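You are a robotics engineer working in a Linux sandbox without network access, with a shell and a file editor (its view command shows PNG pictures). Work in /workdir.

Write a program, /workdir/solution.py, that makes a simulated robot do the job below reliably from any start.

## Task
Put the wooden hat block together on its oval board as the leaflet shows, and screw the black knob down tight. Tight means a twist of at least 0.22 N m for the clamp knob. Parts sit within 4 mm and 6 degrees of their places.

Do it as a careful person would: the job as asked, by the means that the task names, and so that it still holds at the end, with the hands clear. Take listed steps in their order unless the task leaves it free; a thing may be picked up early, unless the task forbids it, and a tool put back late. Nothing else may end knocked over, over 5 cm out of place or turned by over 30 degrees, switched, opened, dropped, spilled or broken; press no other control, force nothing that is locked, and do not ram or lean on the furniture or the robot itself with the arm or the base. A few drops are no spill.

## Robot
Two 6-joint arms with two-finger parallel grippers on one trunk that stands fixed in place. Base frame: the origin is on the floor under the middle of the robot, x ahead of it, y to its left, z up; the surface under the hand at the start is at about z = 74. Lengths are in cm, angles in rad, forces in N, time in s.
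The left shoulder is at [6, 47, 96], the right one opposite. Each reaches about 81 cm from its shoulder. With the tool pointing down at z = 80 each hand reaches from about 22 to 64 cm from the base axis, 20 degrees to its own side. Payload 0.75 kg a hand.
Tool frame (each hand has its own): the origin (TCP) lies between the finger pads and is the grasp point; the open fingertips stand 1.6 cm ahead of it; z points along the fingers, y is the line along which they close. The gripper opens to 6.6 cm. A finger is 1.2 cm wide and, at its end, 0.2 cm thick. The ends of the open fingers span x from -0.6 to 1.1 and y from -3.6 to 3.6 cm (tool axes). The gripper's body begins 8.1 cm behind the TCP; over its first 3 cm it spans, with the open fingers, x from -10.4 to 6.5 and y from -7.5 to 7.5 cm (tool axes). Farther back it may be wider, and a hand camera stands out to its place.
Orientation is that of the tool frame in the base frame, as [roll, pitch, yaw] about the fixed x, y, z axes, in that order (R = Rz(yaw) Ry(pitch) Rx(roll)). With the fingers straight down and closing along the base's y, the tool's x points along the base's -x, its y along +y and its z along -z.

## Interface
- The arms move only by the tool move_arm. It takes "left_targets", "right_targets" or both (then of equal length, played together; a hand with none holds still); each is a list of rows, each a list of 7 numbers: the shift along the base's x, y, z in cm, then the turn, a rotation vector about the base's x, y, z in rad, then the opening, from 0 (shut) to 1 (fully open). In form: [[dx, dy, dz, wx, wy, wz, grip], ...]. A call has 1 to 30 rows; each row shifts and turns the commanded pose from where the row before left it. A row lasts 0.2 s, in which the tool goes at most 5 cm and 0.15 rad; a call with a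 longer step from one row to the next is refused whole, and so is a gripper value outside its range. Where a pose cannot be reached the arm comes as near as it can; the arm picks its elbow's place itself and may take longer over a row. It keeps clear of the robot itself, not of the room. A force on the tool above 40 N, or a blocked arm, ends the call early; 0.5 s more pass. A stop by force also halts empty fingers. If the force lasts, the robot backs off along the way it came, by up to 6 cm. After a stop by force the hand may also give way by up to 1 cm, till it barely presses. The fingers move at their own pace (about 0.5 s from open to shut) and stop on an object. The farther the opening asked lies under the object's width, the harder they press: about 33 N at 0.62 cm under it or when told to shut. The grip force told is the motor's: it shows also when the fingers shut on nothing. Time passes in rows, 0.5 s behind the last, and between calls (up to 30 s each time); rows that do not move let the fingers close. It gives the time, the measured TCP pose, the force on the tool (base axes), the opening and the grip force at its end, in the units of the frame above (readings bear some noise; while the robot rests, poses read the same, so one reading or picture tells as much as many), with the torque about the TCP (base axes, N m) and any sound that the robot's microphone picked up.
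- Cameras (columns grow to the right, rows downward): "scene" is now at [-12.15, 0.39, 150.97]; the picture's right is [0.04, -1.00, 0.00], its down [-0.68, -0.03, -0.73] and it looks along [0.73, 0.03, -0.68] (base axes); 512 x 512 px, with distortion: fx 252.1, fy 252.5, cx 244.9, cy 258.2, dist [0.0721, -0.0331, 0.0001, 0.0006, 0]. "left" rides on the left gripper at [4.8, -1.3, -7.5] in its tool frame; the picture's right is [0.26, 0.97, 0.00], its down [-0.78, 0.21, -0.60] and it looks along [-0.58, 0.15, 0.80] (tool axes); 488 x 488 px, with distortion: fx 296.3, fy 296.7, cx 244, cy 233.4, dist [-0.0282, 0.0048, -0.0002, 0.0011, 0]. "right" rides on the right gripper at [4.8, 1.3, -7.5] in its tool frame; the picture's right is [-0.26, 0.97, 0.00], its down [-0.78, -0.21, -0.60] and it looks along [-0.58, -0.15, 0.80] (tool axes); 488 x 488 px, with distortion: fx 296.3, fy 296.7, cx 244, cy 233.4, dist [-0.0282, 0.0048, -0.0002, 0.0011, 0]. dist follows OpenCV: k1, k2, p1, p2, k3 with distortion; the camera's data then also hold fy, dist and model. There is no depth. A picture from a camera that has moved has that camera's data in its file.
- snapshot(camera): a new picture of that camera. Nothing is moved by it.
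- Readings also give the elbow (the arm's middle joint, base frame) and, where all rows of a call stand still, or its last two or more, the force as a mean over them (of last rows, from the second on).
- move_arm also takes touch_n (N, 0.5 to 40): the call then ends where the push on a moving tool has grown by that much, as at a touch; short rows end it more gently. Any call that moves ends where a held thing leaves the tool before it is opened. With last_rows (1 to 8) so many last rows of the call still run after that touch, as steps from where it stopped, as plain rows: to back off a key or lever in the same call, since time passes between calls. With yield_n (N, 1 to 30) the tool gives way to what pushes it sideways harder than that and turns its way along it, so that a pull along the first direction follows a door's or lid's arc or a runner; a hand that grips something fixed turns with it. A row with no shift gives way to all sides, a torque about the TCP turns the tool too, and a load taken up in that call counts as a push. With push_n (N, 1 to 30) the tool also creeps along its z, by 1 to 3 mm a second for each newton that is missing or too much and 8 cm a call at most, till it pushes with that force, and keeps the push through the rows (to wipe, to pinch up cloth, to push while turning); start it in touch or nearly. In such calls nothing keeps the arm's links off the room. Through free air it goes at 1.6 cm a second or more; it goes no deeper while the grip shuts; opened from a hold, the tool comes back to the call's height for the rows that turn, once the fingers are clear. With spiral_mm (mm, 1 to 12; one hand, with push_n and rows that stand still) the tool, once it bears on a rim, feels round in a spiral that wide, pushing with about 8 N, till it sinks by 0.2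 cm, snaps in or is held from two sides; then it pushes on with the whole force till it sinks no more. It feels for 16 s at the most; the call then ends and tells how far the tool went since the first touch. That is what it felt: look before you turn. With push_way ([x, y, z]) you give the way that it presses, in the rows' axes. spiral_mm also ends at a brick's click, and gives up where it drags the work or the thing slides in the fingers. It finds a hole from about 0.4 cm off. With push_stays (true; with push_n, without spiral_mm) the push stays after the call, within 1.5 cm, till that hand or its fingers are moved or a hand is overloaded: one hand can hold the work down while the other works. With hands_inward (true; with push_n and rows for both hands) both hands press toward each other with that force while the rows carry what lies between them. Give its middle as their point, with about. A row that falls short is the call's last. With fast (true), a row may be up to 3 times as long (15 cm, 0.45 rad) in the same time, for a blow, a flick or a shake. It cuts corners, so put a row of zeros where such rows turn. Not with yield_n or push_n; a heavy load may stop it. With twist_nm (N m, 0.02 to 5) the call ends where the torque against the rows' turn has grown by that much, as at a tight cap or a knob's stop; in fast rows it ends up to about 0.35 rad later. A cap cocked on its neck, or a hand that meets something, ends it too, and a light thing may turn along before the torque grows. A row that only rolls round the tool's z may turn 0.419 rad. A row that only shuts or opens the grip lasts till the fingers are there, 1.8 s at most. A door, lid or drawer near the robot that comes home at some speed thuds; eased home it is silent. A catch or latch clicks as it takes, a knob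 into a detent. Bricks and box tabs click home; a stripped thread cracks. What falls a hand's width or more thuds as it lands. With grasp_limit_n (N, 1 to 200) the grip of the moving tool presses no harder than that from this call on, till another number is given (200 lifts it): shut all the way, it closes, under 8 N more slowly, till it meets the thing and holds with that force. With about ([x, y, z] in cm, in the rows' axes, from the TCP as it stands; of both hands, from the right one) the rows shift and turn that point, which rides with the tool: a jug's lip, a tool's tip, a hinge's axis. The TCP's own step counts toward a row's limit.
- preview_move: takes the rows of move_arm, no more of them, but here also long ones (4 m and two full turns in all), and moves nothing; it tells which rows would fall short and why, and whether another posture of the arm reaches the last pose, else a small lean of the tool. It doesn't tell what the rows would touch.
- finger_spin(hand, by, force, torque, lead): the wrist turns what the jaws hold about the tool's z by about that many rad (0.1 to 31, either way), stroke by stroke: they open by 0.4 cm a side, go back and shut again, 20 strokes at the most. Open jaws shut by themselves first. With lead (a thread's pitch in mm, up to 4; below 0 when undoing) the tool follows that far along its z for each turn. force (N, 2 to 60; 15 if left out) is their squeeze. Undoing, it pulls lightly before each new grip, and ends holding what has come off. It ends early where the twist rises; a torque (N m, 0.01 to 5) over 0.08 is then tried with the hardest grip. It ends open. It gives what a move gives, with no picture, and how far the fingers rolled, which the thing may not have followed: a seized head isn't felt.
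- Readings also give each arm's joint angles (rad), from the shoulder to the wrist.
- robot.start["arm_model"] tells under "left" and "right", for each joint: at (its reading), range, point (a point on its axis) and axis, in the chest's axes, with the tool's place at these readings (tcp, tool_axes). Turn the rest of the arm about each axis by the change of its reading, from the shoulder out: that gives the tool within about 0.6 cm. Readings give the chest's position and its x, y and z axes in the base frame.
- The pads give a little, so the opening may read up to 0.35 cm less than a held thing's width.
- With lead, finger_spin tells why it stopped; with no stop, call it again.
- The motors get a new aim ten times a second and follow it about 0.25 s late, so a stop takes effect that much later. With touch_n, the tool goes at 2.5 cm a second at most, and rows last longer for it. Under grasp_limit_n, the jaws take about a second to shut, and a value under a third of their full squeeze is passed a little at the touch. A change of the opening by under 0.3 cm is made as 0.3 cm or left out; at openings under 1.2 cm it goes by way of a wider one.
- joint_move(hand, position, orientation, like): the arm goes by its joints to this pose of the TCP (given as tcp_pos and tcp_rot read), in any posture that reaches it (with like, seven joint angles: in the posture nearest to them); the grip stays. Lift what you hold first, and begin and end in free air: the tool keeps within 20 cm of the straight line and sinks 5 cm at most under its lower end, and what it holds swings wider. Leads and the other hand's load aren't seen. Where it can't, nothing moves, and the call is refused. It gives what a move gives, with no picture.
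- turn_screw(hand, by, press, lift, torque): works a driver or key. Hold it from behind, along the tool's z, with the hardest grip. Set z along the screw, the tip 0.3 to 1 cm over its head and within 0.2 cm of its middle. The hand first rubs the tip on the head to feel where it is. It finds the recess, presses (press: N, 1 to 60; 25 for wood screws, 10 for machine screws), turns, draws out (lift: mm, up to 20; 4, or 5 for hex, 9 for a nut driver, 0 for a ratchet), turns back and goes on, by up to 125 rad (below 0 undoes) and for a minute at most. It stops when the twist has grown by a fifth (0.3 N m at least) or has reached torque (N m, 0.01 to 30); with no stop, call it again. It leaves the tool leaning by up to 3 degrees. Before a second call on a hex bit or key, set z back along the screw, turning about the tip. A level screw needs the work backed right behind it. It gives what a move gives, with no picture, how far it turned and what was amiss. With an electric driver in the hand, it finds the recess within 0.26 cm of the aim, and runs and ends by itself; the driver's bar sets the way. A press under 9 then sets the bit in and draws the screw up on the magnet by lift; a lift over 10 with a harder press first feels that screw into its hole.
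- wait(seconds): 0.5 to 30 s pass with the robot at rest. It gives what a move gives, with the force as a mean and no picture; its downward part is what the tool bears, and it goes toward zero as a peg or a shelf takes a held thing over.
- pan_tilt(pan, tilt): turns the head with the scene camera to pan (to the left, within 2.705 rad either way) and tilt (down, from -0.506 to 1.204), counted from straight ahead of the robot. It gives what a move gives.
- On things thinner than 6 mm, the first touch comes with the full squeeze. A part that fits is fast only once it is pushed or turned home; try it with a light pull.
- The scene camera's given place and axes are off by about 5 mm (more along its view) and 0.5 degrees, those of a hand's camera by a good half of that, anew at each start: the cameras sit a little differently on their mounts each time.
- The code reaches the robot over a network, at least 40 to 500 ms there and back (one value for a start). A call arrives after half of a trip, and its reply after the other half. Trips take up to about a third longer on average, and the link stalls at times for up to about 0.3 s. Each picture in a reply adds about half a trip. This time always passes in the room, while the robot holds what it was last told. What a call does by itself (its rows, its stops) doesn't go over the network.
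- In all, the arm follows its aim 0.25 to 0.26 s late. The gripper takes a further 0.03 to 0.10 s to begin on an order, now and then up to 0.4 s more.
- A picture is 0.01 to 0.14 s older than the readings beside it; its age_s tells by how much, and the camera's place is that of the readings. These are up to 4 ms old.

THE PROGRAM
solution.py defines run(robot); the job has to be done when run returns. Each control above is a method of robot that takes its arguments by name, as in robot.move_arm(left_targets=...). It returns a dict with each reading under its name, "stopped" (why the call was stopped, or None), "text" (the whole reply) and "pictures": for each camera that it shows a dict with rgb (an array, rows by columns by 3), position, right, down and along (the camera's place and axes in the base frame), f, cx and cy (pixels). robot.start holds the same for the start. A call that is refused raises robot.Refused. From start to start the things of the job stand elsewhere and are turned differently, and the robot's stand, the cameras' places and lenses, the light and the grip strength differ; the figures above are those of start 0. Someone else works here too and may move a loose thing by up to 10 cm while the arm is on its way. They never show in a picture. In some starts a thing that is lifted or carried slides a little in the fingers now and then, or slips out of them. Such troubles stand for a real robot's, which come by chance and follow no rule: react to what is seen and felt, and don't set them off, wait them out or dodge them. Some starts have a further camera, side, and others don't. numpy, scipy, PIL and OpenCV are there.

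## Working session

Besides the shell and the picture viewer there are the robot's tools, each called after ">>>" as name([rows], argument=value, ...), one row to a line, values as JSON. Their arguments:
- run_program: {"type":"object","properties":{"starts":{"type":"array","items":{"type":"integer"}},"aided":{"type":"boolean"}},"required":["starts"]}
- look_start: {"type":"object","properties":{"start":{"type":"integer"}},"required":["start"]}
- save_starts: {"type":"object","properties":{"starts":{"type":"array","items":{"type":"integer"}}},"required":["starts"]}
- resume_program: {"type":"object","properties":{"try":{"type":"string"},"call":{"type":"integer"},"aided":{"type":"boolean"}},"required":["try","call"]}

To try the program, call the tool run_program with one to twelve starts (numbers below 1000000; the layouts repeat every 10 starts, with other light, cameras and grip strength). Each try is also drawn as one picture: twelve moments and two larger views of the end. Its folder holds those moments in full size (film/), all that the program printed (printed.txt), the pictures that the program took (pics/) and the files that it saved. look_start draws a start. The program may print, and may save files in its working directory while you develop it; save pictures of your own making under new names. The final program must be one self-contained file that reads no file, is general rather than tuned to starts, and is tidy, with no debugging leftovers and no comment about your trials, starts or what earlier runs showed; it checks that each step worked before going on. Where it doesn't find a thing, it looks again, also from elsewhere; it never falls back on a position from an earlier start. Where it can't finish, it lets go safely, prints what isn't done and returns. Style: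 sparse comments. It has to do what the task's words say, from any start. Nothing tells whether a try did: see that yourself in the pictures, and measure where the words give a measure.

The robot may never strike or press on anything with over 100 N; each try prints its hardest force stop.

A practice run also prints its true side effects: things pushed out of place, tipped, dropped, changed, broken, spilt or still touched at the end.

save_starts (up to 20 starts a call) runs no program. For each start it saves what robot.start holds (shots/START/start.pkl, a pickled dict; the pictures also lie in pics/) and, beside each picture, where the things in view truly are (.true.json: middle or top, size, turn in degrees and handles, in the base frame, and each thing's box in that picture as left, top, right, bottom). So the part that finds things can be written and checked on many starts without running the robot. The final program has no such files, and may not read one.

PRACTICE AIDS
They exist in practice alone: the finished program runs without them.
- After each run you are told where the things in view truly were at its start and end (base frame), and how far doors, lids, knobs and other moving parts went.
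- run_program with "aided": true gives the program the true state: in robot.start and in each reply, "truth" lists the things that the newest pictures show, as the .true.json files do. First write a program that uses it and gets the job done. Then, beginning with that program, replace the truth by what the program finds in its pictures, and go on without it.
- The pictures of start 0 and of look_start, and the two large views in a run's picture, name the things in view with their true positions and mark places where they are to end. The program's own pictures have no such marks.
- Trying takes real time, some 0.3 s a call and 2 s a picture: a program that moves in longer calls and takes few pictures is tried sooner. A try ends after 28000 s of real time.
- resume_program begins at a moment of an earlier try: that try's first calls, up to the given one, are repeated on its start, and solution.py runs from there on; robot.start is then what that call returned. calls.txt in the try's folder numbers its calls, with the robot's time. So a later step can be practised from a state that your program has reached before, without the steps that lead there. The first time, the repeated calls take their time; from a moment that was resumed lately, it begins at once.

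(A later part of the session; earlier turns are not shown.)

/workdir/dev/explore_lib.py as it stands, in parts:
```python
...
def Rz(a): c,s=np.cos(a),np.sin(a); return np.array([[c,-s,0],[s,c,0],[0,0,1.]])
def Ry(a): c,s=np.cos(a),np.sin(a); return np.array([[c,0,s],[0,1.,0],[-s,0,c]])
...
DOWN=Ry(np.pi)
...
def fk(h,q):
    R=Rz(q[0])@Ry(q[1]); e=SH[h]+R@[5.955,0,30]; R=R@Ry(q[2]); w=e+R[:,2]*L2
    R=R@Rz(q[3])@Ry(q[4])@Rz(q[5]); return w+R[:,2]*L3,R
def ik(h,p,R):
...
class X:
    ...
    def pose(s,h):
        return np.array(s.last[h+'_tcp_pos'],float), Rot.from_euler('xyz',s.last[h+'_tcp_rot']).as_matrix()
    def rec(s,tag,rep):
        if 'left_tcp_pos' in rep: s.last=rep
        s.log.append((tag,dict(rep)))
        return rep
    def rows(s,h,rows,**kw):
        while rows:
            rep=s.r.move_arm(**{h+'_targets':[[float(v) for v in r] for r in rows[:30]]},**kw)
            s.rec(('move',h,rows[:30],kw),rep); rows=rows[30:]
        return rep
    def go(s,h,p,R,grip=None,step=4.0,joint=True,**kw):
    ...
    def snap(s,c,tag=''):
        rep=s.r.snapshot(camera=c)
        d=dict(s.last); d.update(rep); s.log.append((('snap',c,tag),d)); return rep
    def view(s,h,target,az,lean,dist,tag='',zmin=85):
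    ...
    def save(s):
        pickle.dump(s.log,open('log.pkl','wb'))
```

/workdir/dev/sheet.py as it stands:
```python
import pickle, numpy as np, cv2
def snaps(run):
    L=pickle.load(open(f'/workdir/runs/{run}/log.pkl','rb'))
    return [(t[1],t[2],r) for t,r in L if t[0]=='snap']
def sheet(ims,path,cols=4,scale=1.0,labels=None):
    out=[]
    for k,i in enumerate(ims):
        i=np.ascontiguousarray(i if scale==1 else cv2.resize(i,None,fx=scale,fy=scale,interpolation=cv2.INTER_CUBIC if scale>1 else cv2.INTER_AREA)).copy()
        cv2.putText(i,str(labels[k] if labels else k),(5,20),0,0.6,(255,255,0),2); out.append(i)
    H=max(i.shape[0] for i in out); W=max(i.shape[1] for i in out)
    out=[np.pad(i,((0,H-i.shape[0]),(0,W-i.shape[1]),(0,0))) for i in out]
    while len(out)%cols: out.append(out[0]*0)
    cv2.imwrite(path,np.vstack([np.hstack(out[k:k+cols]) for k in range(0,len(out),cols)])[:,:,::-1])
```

```bash
cd /workdir; cat dev/explore_lib.py > solution.py; cat >> solution.py <<'EOF'
def run(robot):
    x=X(robot); h='left'
    p,R=x.pose(h); cmd=[p.copy(),DOWN.copy()]
    def to(p,R,n=1,still=0,tag=''):
        q0=ik(h,*x.pose(h))
        d=np.r_[p-cmd[0],Rot.from_matrix(R@cmd[1].T).as_rotvec()]
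        n=max(n,int(np.ceil(np.linalg.norm(d[:3])/4)),int(np.ceil(np.linalg.norm(d[3:])/.12)))
        r=x.rows(h,[list(d/n)+[1]]*n+[[0]*6+[1]]*still)
        cmd[0]=p; cmd[1]=R
        q=ik(h,*x.pose(h)); qc=ik(h,p,R)
        print(tag,'e',np.round((qc-q)*1000).astype(int),'dq',np.round((q-q0)*1000).astype(int),'ep',np.round(x.pose(h)[0]-p,2),r[h+'_force'],r[h+'_moment'],r['time_s'])
    to(cmd[0],cmd[1],tag='zero')
    to(np.array([44,16,92.]),DOWN,tag='go')
    to(cmd[0],cmd[1],still=5,tag='still')
    r=x.rec('wait',robot.wait(seconds=3)); print(np.round(x.pose(h)[0]-cmd[0],2))
    for j in range(6):
        for d in [40,4,4]+[-5]*9+[-4,-4]+[30,-21]:
            q=ik(h,*cmd); q[j]+=d/1000
            to(*fk(h,q),tag=f'j{j} {d:3d}')
    to(cmd[0]+[0,0,5],cmd[1],tag='up')
    for d in [-2,-2,-.2,-.2,-.2,-.2]: to(cmd[0]+[0,0,d],cmd[1],tag=f'z {d}')
    for d in [.2]*5+[-.2]*6: to(cmd[0]+[d,0,0],cmd[1],tag=f'x {d}')
    x.go(h,[35,30,104],DOWN)
    for g in (1,.8,.6,.4,.2,0,1):
        x.grip[h]=g; x.rows(h,[[0]*6+[g]]*3); x.snap(h,'finger'); print(g,x.last['left_grip_width'])
    x.go('right',[30,-14,110],Rz(1.45)@Ry(-0.9)@DOWN)
    for az in (-2.4,-1.6,-0.8,0,0.8,1.6):
        x.go(h,[32,14,102],Rz(az)@DOWN); x.snap('right','gripper'); x.snap('scene','gripper')
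    x.go('right',[30,-35,104],DOWN)
    b=np.array([45.5,0,75.5])
    for h,sg in (('left',1),('right',-1)):
        for az in (-2.0,-1.4,-0.8,-0.2,0.4,1.0):
            for lean,dist in ((0.05,34),(0.3,26),(0.6,24)):
                x.view(h,b+[-3,3*sg,0],az*sg,lean,dist,'board',zmin=89)
        x.go(h,[30,35*sg,104],DOWN)
    for h,sg,c in (('left',1,[58.4,19.4,79]),('right',-1,[59.3,-20.7,79])):
        for az in (-2.0,-1.4,-0.7,0,0.7,1.4):
            for lean,dist in ((0.1,18),(0.5,18)):
                x.view(h,c,az*sg,lean,dist,'end',zmin=86)
        x.go(h,[30,35*sg,104],DOWN)
    x.save()
EOF
```

```text
(no output)
```

>>> run_program(starts=[4], aided=true)

```text
start 4: the program ran to its end; ended at 253 s after 248 calls; force stops 0; side effects: none; picture: runs/005_start4/film.png
truly, at the start (base frame, cm): block board middle [45.5, 0.0, 80.8], turned -90.0 degrees; long brim piece middle [31.5, 30.1, 75.1], turned -80.0 degrees; long brim piece middle [30.7, -33.7, 75.1], turned -92.0 degrees; short brim piece middle [48.3, 49.7, 75.1], turned -9.0 degrees; short brim piece middle [45.2, -25.1, 75.1], turned -180.0 degrees; crown side piece middle [59.4, 34.0, 78.6], turned -106.0 degrees; crown side piece middle [61.3, -39.1, 78.6], turned 95.0 degrees; crown end piece middle [58.4, 19.4, 78.2], turned -79.0 degrees; crown end piece middle [59.3, -20.7, 78.2], turned -103.0 degrees; centre block middle [34.6, -50.4, 78.2], turned -20.0 degrees; dark crease bar middle [46.0, 24.2, 75.0], turned -129.0 degrees; clamp knob middle [42.4, 35.6, 75.0], turned -167.0 degrees; leaflet middle [76.3, -5.0, 87.3], turned -96.0 degrees
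truly, at the end (base frame, cm): block board middle [45.5, 0.0, 80.8], turned -90.0 degrees; long brim piece middle [31.5, 30.1, 75.1], turned -80.0 degrees; long brim piece middle [30.7, -33.7, 75.1], turned -92.0 degrees; short brim piece middle [48.3, 49.7, 75.1], turned -9.0 degrees; short brim piece middle [45.2, -25.1, 75.1], turned -180.0 degrees; crown side piece middle [59.4, 34.0, 78.6], turned -106.0 degrees; crown side piece middle [61.3, -39.1, 78.6], turned 95.0 degrees; crown end piece middle [58.4, 19.4, 78.2], turned -79.0 degrees; crown end piece middle [59.3, -20.7, 78.2], turned -103.0 degrees; centre block middle [34.6, -50.4, 78.2], turned -20.0 degrees; dark crease bar middle [46.0, 24.2, 75.0], turned -129.0 degrees; clamp knob middle [42.4, 35.6, 75.0], turned -167.0 degrees
r [ 0.07 -0.23  0.73] [ 0.32 -0.75 -0.06] F [1.7, -1.2, 3.2] stop None t 221.7
skip end 0 0.5 [52.037 19.08  85.642]
left go [55.2  18.85 93.  ] err [-0.18  0.14 -1.69] [0.57 1.2  0.24] F [-5.1, 3.0, -2.9] stop None t 222.8
left go [56.1  17.05 93.  ] err [0.25 0.01 1.21] [ 0.51 -1.37 -0.36] F [-9.0, 4.8, -1.9] stop None t 224.8
left go [56.1  17.05 87.6 ] err [-0.41  0.03 -1.98] [ 1.25  1.57 -0.12] F [14.3, -9.5, -2.3] stop None t 226.0
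skip end 0.7 0.5 [53.739 15.056 85.642]
skip end 1.4 0.1 [58.159 16.119 87.596]
skip end 1.4 0.5 [57.634 13.075 85.642]
left go [ 30.  35. 104.] err [ 0.82 -0.4   2.15] [-2.1   0.1   0.78] F [5.4, -2.6, 1.5] stop None t 229.2
no ik [ 60.372 -23.811 103.71 ]
right go [ 60.37 -23.81  87.6 ] err [-0.18  0.09  0.66] [ 0.43  0.99 -0.12] F [-9.2, -3.4, 2.6] stop None t 233.6
skip end 2.0 0.5 [ 61.657 -26.619  85.642]
no ik [ 60.19 -23.72  93.  ]
right go [ 58.43 -23.87  93.  ] err [ 0.27 -0.23 -2.2 ] [-0.38  1.55  0.34] F [15.3, 5.1, -0.4] stop None t 235.5
right go [ 58.43 -23.87  87.6 ] err [-0.35 -0.18 -0.24] [-0.56  0.48 -0.16] F [14.2, 5.7, -1.6] stop None t 236.5
skip end 1.4 0.5 [ 57.903 -26.917  85.642]
right go [ 58.08 -24.05  93.  ] err [0.06 0.09 0.05] [ 0.08 -0.19  0.16] F [-1.6, -0.3, -2.3] stop None t 237.6
right go [ 56.59 -22.56  93.  ] err [ 0.13  0.03 -0.07] [-1.58 -0.13  0.09] F [9.9, 4.7, -0.4] stop None t 239.7
right go [ 56.59 -22.56  87.6 ] err [-0.31  0.15  0.32] [-0.44 -0.07 -0.06] F [11.6, 4.7, -1.5] stop None t 240.8
skip end 0.7 0.5 [ 54.227 -24.555  85.642]
right go [ 56.28 -22.41  93.  ] err [ 0.01  0.03 -0.57] [-0.13  0.42  0.13] F [1.1, 1.7, -2.8] stop None t 241.9
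right go [ 56.03 -20.38  93.  ] err [ 0.17 -0.13  1.67] [-1.   -1.66 -0.14] F [-10.8, -6.7, -2.8] stop None t 243.9
right go [ 56.03 -20.38  87.6 ] err [-0.07  0.23  0.56] [ 0.09 -0.74  0.1 ] F [1.8, 0.4, 2.5] stop None t 244.9
skip end 0 0.5 [ 52.937 -20.38   85.642]
right go [ 55.96 -20.15  93.  ] err [-0.1  -0.1  -1.39] [-0.58  1.09 -0.19] F [-4.3, -3.1, -2.1] stop None t 246.0
right go [ 57.   -18.35  93.  ] err [ 0.36 -0.08  1.06] [-0.45 -1.12  0.12] F [-6.0, -2.6, -0.8] stop None t 248.0
right go [ 57.   -18.35  87.6 ] err [-0.19 -0.07 -1.46] [-0.97  1.11  0.05] F [14.7, 8.6, -0.5] stop None t 249.4
skip end -0.7 0.5 [ 54.639 -16.356  85.642]
skip end -1.4 0.1 [ 59.059 -17.419  87.596]
skip end -1.4 0.5 [ 58.534 -14.375  85.642]
right go [ 30. -35. 104.] err [0.4  0.38 1.66] [ 1.47  0.17 -0.21] F [3.7, 2.3, 1.4] stop None t 252.6
```

```bash
cd /workdir; head -128 runs/005_start4/printed.txt | cut -c1-150 | sed 's/  */ /g'; python3 -c "
import sys; sys.path.insert(0,'dev')
from sheet import *
S=snaps('005_start4')
from collections import Counter
print(Counter((c,t) for c,t,r in S))
I=[(k,r['pictures'][c]['rgb']) for k,(c,t,r) in enumerate(S) if (t=='gripper' and c=='right') or (t=='finger' and k in (0,2,5))]
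sheet([(255*(i/255.)**0.6).astype(np.uint8) for k,i in I],f'/tmp/a.png',3,labels=[k for k,i in I])
"
```

```text
zero e [ 0 -17 29 -1 -30 -6] dq [0 0 0 0 0 0] ep [ 0.02 0.01 -0.01] [0.3, -0.7, 0.7] [0.11, 0.09, 0.0] 0.8
go e [ -1 -14 15 0 -23 -1] dq [ 288 -57 341 -2 -279 282] ep [-0.04 0.12 -0.22] [6.1, -5.1, -0.4] [0.06, 0.14, 0.03] 2.4
still e [ -1 -13 14 0 -23 -1] dq [ 0 0 1 0 -1 0] ep [-0.05 0.13 -0.24] [6.5, -5.1, -0.8] [0.09, 0.13, 0.01] 4.2
[-0.08 0.15 -0.24]
j0 40 e [ 0 -12 12 -1 -21 -7] dq [39 0 0 1 -1 6] ep [-0.11 0.1 -0.23] [4.8, -2.8, -0.5] [0.02, 0.14, 0.04] 8.6
j0 4 e [ 4 -12 12 -1 -19 -6] dq [ 0 0 0 0 -2 -1] ep [-0.2 -0.08 -0.23] [6.3, -4.9, 0.8] [0.1, 0.15, 0.03] 9.3
j0 4 e [ 0 -11 10 3 -17 -8] dq [ 8 0 1 -4 -2 2] ep [-0.11 0.02 -0.25] [1.9, -0.9, -0.4] [-0.05, -0.16, -0.03] 10.1
j0 -5 e [ -4 -11 10 2 -19 -7] dq [-1 0 0 1 2 0] ep [-0.02 0.22 -0.24] [0.2, 1.4, -1.3] [-0.07, -0.19, -0.02] 10.9
j0 -5 e [ 0 -12 12 -1 -21 -9] dq [-9 1 -2 3 2 1] ep [-0.09 0.1 -0.24] [2.5, -1.5, -0.6] [-0.03, 0.06, -0.01] 11.7
j0 -5 e [ -3 -12 12 0 -25 -5] dq [-2 0 0 0 4 -4] ep [-0.07 0.25 -0.23] [-2.0, 1.2, -1.8] [-0.07, -0.17, -0.02] 12.5
j0 -5 e [ -4 -11 11 1 -24 -5] dq [-4 -1 2 -1 -1 1] ep [-0.07 0.27 -0.22] [2.2, -1.1, 0.1] [0.12, 0.07, 0.02] 13.3
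j0 -5 e [ -3 -12 14 1 -24 -4] dq [-6 1 -3 0 0 -1] ep [-0.03 0.21 -0.2 ] [3.2, -2.5, 0.5] [0.09, 0.13, 0.01] 14.1
j0 -5 e [ -2 -11 11 0 -22 -5] dq [-6 -1 3 1 -2 1] ep [-0.07 0.19 -0.22] [3.3, -3.1, 0.1] [0.1, 0.1, -0.02] 14.9
j0 -5 e [ -3 -12 12 2 -19 -6] dq [-4 0 -1 -2 -2 1] ep [-0.02 0.15 -0.22] [5.9, -4.5, 0.2] [0.13, 0.12, -0.01] 15.7
j0 -5 e [ -5 -10 10 3 -18 -7] dq [-3 -1 2 -2 -2 1] ep [ 0. 0.2 -0.21] [1.1, -0.5, -1.1] [-0.05, -0.12, 0.01] 16.5
j0 -5 e [ -5 -12 12 5 -20 -7] dq [-5 1 -2 -1 2 0] ep [-0. 0.18 -0.22] [5.3, -4.3, 0.5] [0.05, -0.03, -0.04] 17.3
j0 -4 e [ -2 -11 11 3 -25 -6] dq [-6 -1 1 2 5 -2] ep [-0.15 0.2 -0.22] [-2.7, 1.9, -2.5] [-0.15, -0.09, 0.04] 18.1
j0 -4 e [ -3 -12 13 2 -24 -6] dq [-3 1 -2 0 -1 0] ep [-0.05 0.2 -0.21] [4.8, -3.7, 0.1] [0.11, 0.16, -0.01] 18.9
j0 30 e [ 0 -11 11 2 -19 -6] dq [27 -1 2 0 -4 0] ep [-0.13 0.05 -0.2 ] [3.2, -2.2, 0.6] [0.01, 0.13, -0.01] 19.7
j0 -21 e [ 0 -10 10 0 -22 -5] dq [-21 0 0 2 2 0] ep [-0.16 0.11 -0.2 ] [3.5, -3.2, 0.5] [0.09, 0.11, 0.0] 20.5
j1 40 e [ 0 10 9 0 -18 -6] dq [ 1 20 1 0 -4 1] ep [-0.02 0.05 0.76] [-0.3, -0.5, 1.7] [0.06, 0.1, 0.01] 21.3
j1 4 e [ -1 6 9 0 -19 -7] dq [1 8 0 0 1 1] ep [-0.03 0.1 0.58] [-2.6, 1.8, 1.5] [-0.08, -0.08, 0.01] 22.1
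j1 4 e [ -1 10 6 -1 -17 -7] dq [ 0 1 3 1 -2 -1] ep [-0.05 0.11 0.66] [2.3, -1.6, 2.7] [0.14, 0.14, 0.0] 22.9
j1 -5 e [ -1 6 4 -1 -16 -7] dq [ 0 -1 3 0 -1 0] ep [-0.1 0.15 0.39] [-1.5, 1.6, 0.3] [-0.11, -0.12, 0.0] 23.6
j1 -5 e [ 0 1 4 -1 -24 -6] dq [ 0 0 -1 0 9 0] ep [-0.26 0.25 0.18] [-0.6, 0.1, 1.0] [0.05, 0.17, 0.02] 24.4
j1 -5 e [ 0 -5 6 -2 -21 -6] dq [ 0 1 -2 1 -3 0] ep [-0.18 0.21 -0.05] [2.6, -1.2, 0.3] [0.08, 0.19, -0.02] 25.2
j1 -5 e [ 0 -10 6 -2 -21 -6] dq [ 0 -1 1 0 0 0] ep [-0.21 0.24 -0.29] [-3.1, 1.0, -1.3] [-0.16, -0.13, -0.01] 26.0
j1 -5 e [ 0 -14 6 -2 -22 -6] dq [0 0 0 0 1 0] ep [-0.23 0.25 -0.51] [-0.5, 0.3, -2.7] [-0.12, -0.1, -0.04] 26.8
j1 -5 e [ 0 -19 6 -1 -18 -6] dq [ 0 0 0 0 -4 0] ep [-0.19 0.22 -0.74] [4.8, -5.1, -0.8] [0.13, 0.08, -0.01] 27.6
j1 -5 e [ 0 -24 6 -2 -20 -6] dq [-1 0 0 1 2 -1] ep [-0.25 0.25 -0.97] [2.1, -1.7, -3.5] [-0.08, -0.13, 0.01] 28.4
j1 -5 e [ 0 -29 8 -1 -26 -6] dq [ 0 0 -2 -1 6 0] ep [-0.33 0.3 -1.18] [1.2, -0.2, -4.5] [-0.07, -0.18, 0.0] 29.2
j1 -5 e [ 0 -24 5 1 -19 -6] dq [ 0 -10 3 -2 -7 0] ep [-0.29 0.22 -1.04] [2.2, -2.8, -2.4] [0.04, -0.05, -0.01] 30.0
j1 -4 e [ 0 -28 6 0 -23 -6] dq [ 0 0 -2 0 4 0] ep [-0.34 0.26 -1.2 ] [1.1, -1.1, -3.5] [-0.06, -0.15, -0.04] 30.8
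j1 -4 e [ 1 -22 8 1 -24 -6] dq [ -1 -10 -2 -1 0 -1] ep [-0.3 0.18 -0.84] [5.8, -5.4, -0.4] [0.19, 0.1, 0.0] 31.6
j1 30 e [ 0 9 6 1 -19 -6] dq [ 0 -1 2 0 -4 0] ep [-0.16 0.09 0.6 ] [-2.6, 1.1, 1.8] [0.02, 0.0, -0.03] 32.4
j1 -21 e [ 0 -12 6 1 -20 -6] dq [0 0 0 0 0 0] ep [-0.24 0.15 -0.41] [1.4, -1.6, -1.0] [0.0, 0.03, -0.01] 33.2
j2 40 e [ 0 -13 12 2 -19 -6] dq [ 0 1 34 -1 -1 0] ep [-0.1 0.04 -0.29] [4.0, -3.5, -0.6] [-0.08, -0.08, 0.02] 34.0
j2 4 e [ 0 -14 16 2 -21 -5] dq [ 0 0 0 0 3 -1] ep [-0.05 -0.01 -0.17] [5.9, -3.9, 0.3] [-0.04, 0.0, 0.01] 34.8
j2 4 e [ -1 -13 14 3 -21 -7] dq [ 1 0 6 -1 0 2] ep [-0.08 0.05 -0.22] [5.6, -4.0, 0.4] [-0.07, -0.03, 0.0] 35.6
j2 -5 e [ 0 -13 7 0 -20 -6] dq [-1 -1 2 2 -1 -1] ep [-0.22 0.17 -0.38] [2.3, -1.3, -1.7] [0.0, -0.01, 0.02] 36.4
j2 -5 e [ -1 -13 4 2 -24 -6] dq [ 1 0 -2 -1 4 0] ep [-0.34 0.27 -0.46] [-3.4, 2.4, -2.7] [-0.1, -0.12, 0.03] 37.2
j2 -5 e [ 0 -12 -1 1 -21 -6] dq [ 0 -1 0 0 -3 1] ep [-0.41 0.32 -0.56] [0.9, 0.9, -0.9] [0.11, 0.04, 0.01] 38.0
j2 -5 e [ -1 -12 0 1 -22 -7] dq [ 0 0 -6 0 0 1] ep [-0.39 0.32 -0.56] [-2.1, 2.2, -2.7] [0.01, -0.06, 0.02] 38.8
j2 -5 e [ 0 -11 0 1 -21 -7] dq [ 0 -1 -5 0 -1 0] ep [-0.38 0.3 -0.53] [-0.6, 0.6, -0.6] [0.07, 0.04, -0.02] 39.6
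j2 -5 e [ 0 -12 0 2 -21 -7] dq [ 0 1 -5 -1 0 0] ep [-0.38 0.28 -0.57] [-1.4, 1.1, -2.4] [0.05, 0.04, -0.02] 40.4
j2 -5 e [ -1 -11 5 2 -23 -7] dq [ 0 -2 -9 1 3 0] ep [-0.3 0.23 -0.36] [-3.6, 2.5, -2.0] [-0.05, -0.16, 0.03] 41.1
j2 -5 e [ 0 -10 4 1 -19 -7] dq [ 0 0 -4 1 -5 0] ep [-0.25 0.2 -0.39] [-1.4, 1.8, -1.8] [-0.02, -0.05, -0.03] 42.0
j2 -5 e [ -1 -10 9 1 -29 -7] dq [ 0 0 -10 0 10 0] ep [-0.3 0.25 -0.25] [-2.9, 2.6, -1.8] [-0.1, -0.06, -0.01] 42.8
j2 -4 e [ -1 -9 4 1 -15 -7] dq [ 0 -1 0 0 -14 0] ep [-0.17 0.15 -0.33] [3.1, -3.5, -0.3] [0.03, 0.09, -0.01] 43.7
j2 -4 e [ 0 -10 3 1 -20 -6] dq [-1 0 -3 0 5 -1] ep [-0.3 0.22 -0.39] [-4.9, 3.0, -2.4] [-0.1, -0.09, 0.02] 44.5
j2 30 e [ 0 -10 20 2 -23 -7] dq [ 0 0 12 -1 2 1] ep [ 0.05 -0.05 0.11] [4.3, -2.9, 0.7] [-0.13, -0.12, 0.02] 45.3
j2 -21 e [ 0 -10 5 1 -18 -7] dq [ 0 0 -6 0 -4 0] ep [-0.22 0.17 -0.33] [1.4, -1.4, -0.4] [0.06, 0.06, -0.01] 46.3
j3 40 e [ 0 -9 5 3 -21 -6] dq [ 0 -1 0 38 2 0] ep [-0.27 0.17 -0.29] [-4.2, 4.2, -2.2] [-0.15, -0.12, -0.01] 47.1
j3 4 e [ -1 -9 6 7 -22 -6] dq [ 0 0 -1 0 1 0] ep [-0.31 0.12 -0.27] [-3.3, 3.1, -1.7] [-0.13, -0.09, -0.02] 47.9
j3 4 e [ -1 -9 7 11 -22 -7] dq [ 1 0 -1 0 1 1] ep [-0.33 0.08 -0.26] [-4.3, 3.4, -2.7] [-0.11, 0.0, 0.03] 48.7
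j3 -5 e [ 0 -10 8 -1 -21 -8] dq [-1 0 -1 6 -1 1] ep [-0.18 0.17 -0.24] [2.6, -2.5, 0.6] [0.14, 0.13, -0.04] 49.5
j3 -5 e [ 0 -10 8 -6 -21 -8] dq [0 0 0 0 0 0] ep [-0.12 0.25 -0.23] [1.6, -1.5, 0.1] [0.13, 0.1, -0.04] 50.3
j3 -5 e [ -1 -9 8 0 -20 -9] dq [ 1 0 0 -10 -1 1] ep [-0.15 0.17 -0.22] [0.0, 0.0, -1.1] [0.09, -0.02, 0.01] 51.1
j3 -5 e [ -1 -10 9 -5 -20 -9] dq [ 0 0 -1 0 0 0] ep [-0.08 0.24 -0.22] [1.0, -1.5, -0.5] [0.16, 0.03, 0.01] 51.9
j3 -5 e [ -1 -9 8 2 -20 -11] dq [ 1 -1 1 -12 0 2] ep [-0.16 0.18 -0.19] [-0.8, 1.2, -1.2] [0.07, 0.02, -0.01] 52.7
j3 -5 e [ -1 -9 8 -3 -21 -11] dq [0 0 0 0 0 0] ep [-0.1 0.25 -0.19] [2.6, -1.8, -0.2] [0.12, 0.05, -0.02] 53.5
j3 -5 e [ -1 -10 10 2 -23 -8] dq [ 0 1 -2 -11 3 -3] ep [-0.18 0.15 -0.19] [1.0, -0.3, -0.5] [0.08, 0.03, -0.01] 54.2
j3 -5 e [ -1 -9 9 -2 -22 -7] dq [ 0 0 1 0 -2 -1] ep [-0.11 0.22 -0.19] [0.1, -0.2, -0.2] [0.05, 0.02, -0.02] 55.0
j3 -5 e [ -1 -10 10 1 -22 -6] dq [ 0 0 -1 -9 0 -1] ep [-0.15 0.13 -0.17] [-0.2, 0.6, -1.1] [0.05, 0.04, 0.03] 55.8
j3 -4 e [ -1 -10 11 -2 -22 -6] dq [ 0 0 -1 0 0 0] ep [-0.1 0.18 -0.16] [-0.8, 0.7, -1.8] [0.04, -0.03, -0.01] 56.6
j3 -4 e [ -1 -8 9 -3 -22 -7] dq [ 1 -1 2 -4 -1 1] ep [-0.1 0.22 -0.15] [-1.7, 2.1, -0.7] [-0.06, -0.14, -0.02] 57.4
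j3 30 e [ 0 -8 8 6 -22 -9] dq [-1 -1 1 21 0 1] ep [-0.26 0.07 -0.14] [-1.4, 0.0, -0.9] [-0.06, 0.03, 0.03] 58.3
j3 -21 e [ -1 -10 12 -6 -25 -4] dq [ 0 2 -3 -9 3 -4] ep [-0.07 0.25 -0.13] [1.7, 0.0, -0.7] [0.09, 0.04, -0.01] 59.1
j4 40 e [ -1 -9 11 0 -13 -5] dq [ 0 -1 1 -6 29 1] ep [ 0.02 0.05 -0.12] [3.2, -2.0, -1.5] [-0.1, -0.15, 0.02] 59.9
j4 4 e [ -1 -9 10 1 -18 -5] dq [ 0 0 0 -1 8 -1] ep [-0.07 0.09 -0.12] [-0.6, 0.8, -1.4] [-0.05, -0.11, 0.0] 60.8
j4 4 e [ 0 -9 10 0 -15 -5] dq [0 0 1 1 2 1] ep [-0.04 0.07 -0.13] [1.6, -1.1, -1.1] [-0.13, -0.12, 0.02] 61.6
j4 -5 e [ 0 -8 8 1 -22 -4] dq [ 0 -1 1 -1 1 -1] ep [-0.19 0.14 -0.11] [-0.9, 0.2, -1.4] [-0.01, -0.08, 0.01] 62.4
j4 -5 e [ 0 -8 9 1 -27 -4] dq [ 0 0 -1 0 0 0] ep [-0.26 0.2 -0.1 ] [-2.0, 1.3, -1.2] [0.08, 0.16, -0.02] 63.2
j4 -5 e [ 0 -8 10 1 -33 -4] dq [ 0 0 -1 0 1 0] ep [-0.32 0.25 -0.08] [-1.1, 1.8, 0.0] [0.1, 0.17, 0.02] 64.0
j4 -5 e [ -1 -8 10 2 -22 -6] dq [ 1 0 0 -1 -16 2] ep [-0.13 0.14 -0.08] [3.2, -2.2, -0.5] [0.13, 0.11, -0.02] 64.8
j4 -5 e [ -1 -8 10 2 -27 -6] dq [0 0 0 0 0 0] ep [-0.21 0.2 -0.08] [1.3, -1.1, -0.3] [0.12, 0.04, 0.01] 65.6
j4 -5 e [ -1 -8 10 2 -29 -6] dq [ 0 0 0 0 -3 0] ep [-0.25 0.23 -0.07] [-0.4, 0.1, -0.6] [0.07, 0.13, 0.02] 66.4
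j4 -5 e [ -1 -8 10 1 -34 -6] dq [0 0 0 1 0 0] ep [-0.31 0.28 -0.05] [-4.3, 3.6, -1.2] [0.08, 0.09, 0.0] 67.2
j4 -5 e [ -1 -8 11 1 -23 -5] dq [ 0 0 -1 0 -16 -1] ep [-0.13 0.13 -0.06] [3.0, -3.0, 0.3] [0.12, 0.12, -0.02] 68.0
j4 -5 e [ -1 -8 12 1 -28 -5] dq [0 0 0 0 0 0] ep [-0.21 0.19 -0.05] [0.7, 0.1, 0.0] [0.07, 0.08, 0.01] 68.7
j4 -4 e [ 0 -7 11 0 -30 -3] dq [-1 -1 1 1 -2 -2] ep [-0.26 0.23 -0.05] [-2.2, 1.1, -0.3] [0.1, 0.15, -0.02] 69.5
j4 -4 e [ 0 -8 13 0 -33 -3] dq [ 0 0 -2 0 -1 0] ep [-0.26 0.23 -0.01] [-3.0, 1.8, -1.3] [0.07, 0.16, 0.02] 70.5
j4 30 e [ 0 -8 14 1 -23 -4] dq [ 0 0 -1 -1 19 1] ep [-0.09 0.07 0.02] [-0.3, 0.8, -0.6] [-0.11, -0.15, -0.02] 71.3
j4 -21 e [ -1 -8 13 1 -28 -4] dq [ 0 0 0 1 -15 0] ep [-0.17 0.17 0.01] [0.7, -0.3, -0.1] [0.14, 0.08, -0.01] 72.1
j5 40 e [ -1 -8 14 3 -22 1] dq [ 0 0 -1 -2 -7 35] ep [-0.06 0.04 0.02] [4.2, -4.2, 1.7] [0.04, 0.14, 0.03] 72.9
j5 4 e [ -1 -9 16 1 -23 -1] dq [ 0 1 -2 2 2 5] ep [-0.04 0.06 0.02] [-0.8, 0.4, -0.4] [-0.15, -0.1, 0.01] 73.7
j5 4 e [ 0 -8 13 -1 -21 1] dq [ 0 -2 3 1 -3 2] ep [-0.04 0.08 0.02] [-1.7, 0.0, -0.7] [-0.17, -0.11, 0.04] 74.5
j5 -5 e [ -1 -8 15 1 -23 -5] dq [ 1 1 -2 -1 2 1] ep [-0.04 0.09 0.02] [0.0, 0.3, -1.7] [-0.13, -0.12, 0.05] 75.3
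j5 -5 e [ -1 -8 14 2 -22 -10] dq [ 0 -1 1 -2 -1 0] ep [-0.06 0.05 0.03] [3.6, -3.3, 1.1] [0.17, 0.11, 0.02] 76.1
j5 -5 e [ -1 -8 14 1 -22 -8] dq [ 0 0 0 1 1 -8] ep [-0.07 0.08 0.02] [-0.7, 0.1, -0.6] [-0.18, -0.11, -0.03] 76.9
j5 -5 e [ -1 -8 14 1 -22 -13] dq [0 0 0 0 0 0] ep [-0.07 0.08 0.02] [-0.1, -0.4, -0.9] [-0.14, -0.11, -0.02] 77.7
j5 -5 e [ -1 -8 14 4 -23 -18] dq [ 0 0 0 -3 1 0] ep [-0.1 0.05 0.03] [4.6, -2.5, 1.5] [0.15, 0.13, -0.02] 78.5
j5 -5 e [ -1 -8 14 3 -24 -7] dq [ 0 0 0 1 1 -15] ep [-0.11 0.08 0.02] [-1.5, 0.6, -0.9] [-0.15, -0.12, 0.0] 79.3
j5 -5 e [ -1 -8 14 3 -24 -12] dq [0 0 0 0 0 0] ep [-0.11 0.08 0.02] [0.0, 0.0, 0.2] [-0.15, -0.09, 0.0] 80.1
j5 -5 e [ -1 -7 12 2 -24 -10] dq [ 0 -1 2 1 -1 -7] ep [-0.13 0.13 0.01] [-0.6, 1.6, -0.1] [-0.15, -0.1, -0.01] 80.9
j5 -5 e [ -1 -7 12 4 -24 -12] dq [ 0 0 0 -2 0 -3] ep [-0.16 0.09 0.01] [-1.0, 1.8, -0.8] [0.04, -0.04, -0.02] 81.7
j5 -4 e [ -1 -7 12 4 -24 -16] dq [0 0 0 0 0 0] ep [-0.16 0.09 0.01] [0.8, -1.1, -0.3] [0.02, 0.01, 0.0] 82.5
j5 -4 e [ -1 -7 13 4 -27 -9] dq [ 1 0 -1 -1 3 -11] ep [-0.18 0.12 0.03] [-4.3, 2.4, -1.3] [-0.16, -0.13, 0.03] 83.3
j5 30 e [ -1 -7 12 1 -22 0] dq [ 0 0 1 3 -5 21] ep [-0.08 0.11 0.01] [-0.8, 0.8, -0.3] [-0.11, -0.08, 0.02] 84.1
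j5 -21 e [ -1 -7 13 0 -23 -7] dq [ 0 0 -1 1 2 -14] ep [-0.08 0.13 0.02] [-0.2, 1.4, -0.5] [-0.15, -0.1, 0.0] 84.9
up e [ 0 -28 6 1 -17 -6] dq [ -1 -13 -107 -1 141 -1] ep [-0.16 0.14 -1.17] [1.4, 0.2, -2.8] [-0.11, -0.11, 0.01] 85.8
z -2 e [ -1 -19 23 1 -28 -6] dq [ 1 2 33 0 -50 0] ep [ 0.01 0.03 -0.24] [6.9, -5.5, 1.6] [0.1, 0.13, 0.01] 86.7
z -2 e [ -1 -6 16 0 -26 -6] dq [ 0 1 50 0 -60 0] ep [-0.05 0.09 0.2 ] [4.6, -3.1, 1.1] [0.13, 0.14, 0.01] 87.4
z -0.2 e [ -1 -5 18 1 -26 -6] dq [ 0 0 3 -1 -5 0] ep [-0.03 0.07 0.29] [4.0, -2.8, 1.8] [0.09, 0.14, 0.0] 88.2
z -0.2 e [ -2 -3 17 2 -24 -7] dq [ 1 0 5 0 -8 1] ep [-0. 0.07 0.35] [3.3, -2.5, 3.2] [0.1, 0.16, 0.0] 89.0
z -0.2 e [ -1 -1 19 0 -26 -5] dq [-1 0 2 1 -3 -2] ep [0.01 0.06 0.5 ] [1.9, -1.0, 2.0] [0.11, 0.15, -0.01] 89.8
z -0.2 e [ -2 0 22 2 -29 -6] dq [ 0 1 1 -2 -3 1] ep [0.03 0.03 0.63] [2.6, -1.6, 2.4] [0.06, 0.12, 0.01] 90.6
x 0.2 e [ 2 4 13 1 -26 -2] dq [-1 1 -1 2 1 -1] ep [-0.17 0.03 0.59] [-1.8, 0.9, 1.6] [0.08, 0.07, 0.01] 91.4
x 0.2 e [ 2 4 5 1 -22 -3] dq [ 2 6 -1 -1 -1 3] ep [-0.3 0.09 0.33] [-7.6, 5.2, -1.2] [-0.1, -0.1, 0.02] 92.2
x 0.2 e [ 2 4 3 1 -20 -3] dq [ 2 6 -8 0 3 2] ep [-0.32 0.08 0.29] [-7.3, 5.4, -1.5] [-0.11, -0.13, 0.02] 93.0
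x 0.2 e [ 3 2 4 1 -19 -2] dq [ 2 7 -10 0 3 2] ep [-0.31 0.05 0.24] [-6.8, 4.9, -1.1] [-0.1, -0.1, 0.02] 93.8
x 0.2 e [ 3 3 4 1 -20 -2] dq [ 2 5 -10 0 5 2] ep [-0.32 0.05 0.27] [-7.7, 6.0, -1.7] [-0.12, -0.11, 0.03] 94.6
x -0.2 e [ 0 -3 15 1 -25 -5] dq [ 0 0 -1 0 1 0] ep [-0.11 0.04 0.28] [-2.8, 2.1, 0.1] [0.0, 0.04, -0.01] 95.4
x -0.2 e [ -2 -9 19 1 -24 -7] dq [ 0 0 6 0 -4 0] ep [0.03 0.07 0.11] [4.8, -3.3, 1.1] [0.12, 0.15, 0.01] 96.2
x -0.2 e [ -4 -14 17 -1 -25 -9] dq [-1 0 11 2 -3 -1] ep [ 0.05 0.21 -0.2 ] [6.9, -4.6, 1.4] [0.08, 0.17, 0.02] 97.0
x -0.2 e [ -2 -20 20 0 -26 -9] dq [-4 0 7 -1 -3 -3] ep [ 0.02 0.13 -0.41] [7.4, -6.2, -0.6] [0.09, 0.14, 0.0] 97.8
x -0.2 e [ -4 -25 19 0 -25 -9] dq [-1 -1 10 0 -5 -2] ep [ 0.05 0.19 -0.65] [8.7, -6.4, -0.3] [0.04, 0.14, 0.0] 98.6
x -0.2 e [ -2 -26 21 0 -28 -9] dq [-4 -4 8 0 -1 -3] ep [-0. 0.16 -0.68] [9.1, -6.3, -0.7] [0.07, 0.15, -0.01] 99.4
left go [ 35. 30. 104.] err [ 0.37 -0.38 0.98] [-0.89 -0.8 0.08] F [6.8, -4.0, 0.4] stop None t 101.3
1 6.6
0.8 5.3
0.6 4.0
0.4 2.6
0.2 1.3
0 0.0
1 6.6
right go [ 30. -14. 110.] err [ 0.28 0.13 -0.24] [-0.21 1.02 0.12] F [4.4, 3.1, 0.5] stop None t 115.2
left go [ 32. 14. 102.] err [-0.08 0.36 0.03] [0.68 2.11 0.41] F [-4.0, 4.9, -2.3] stop None t 119.7
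Counter({('left', 'board'): 9, ('right', 'board'): 9, ('left', 'finger'): 7, ('right', 'gripper'): 6, ('scene', 'gripper'): 6, ('left', 'end'): 5, ('right', 'end'): 5})
```

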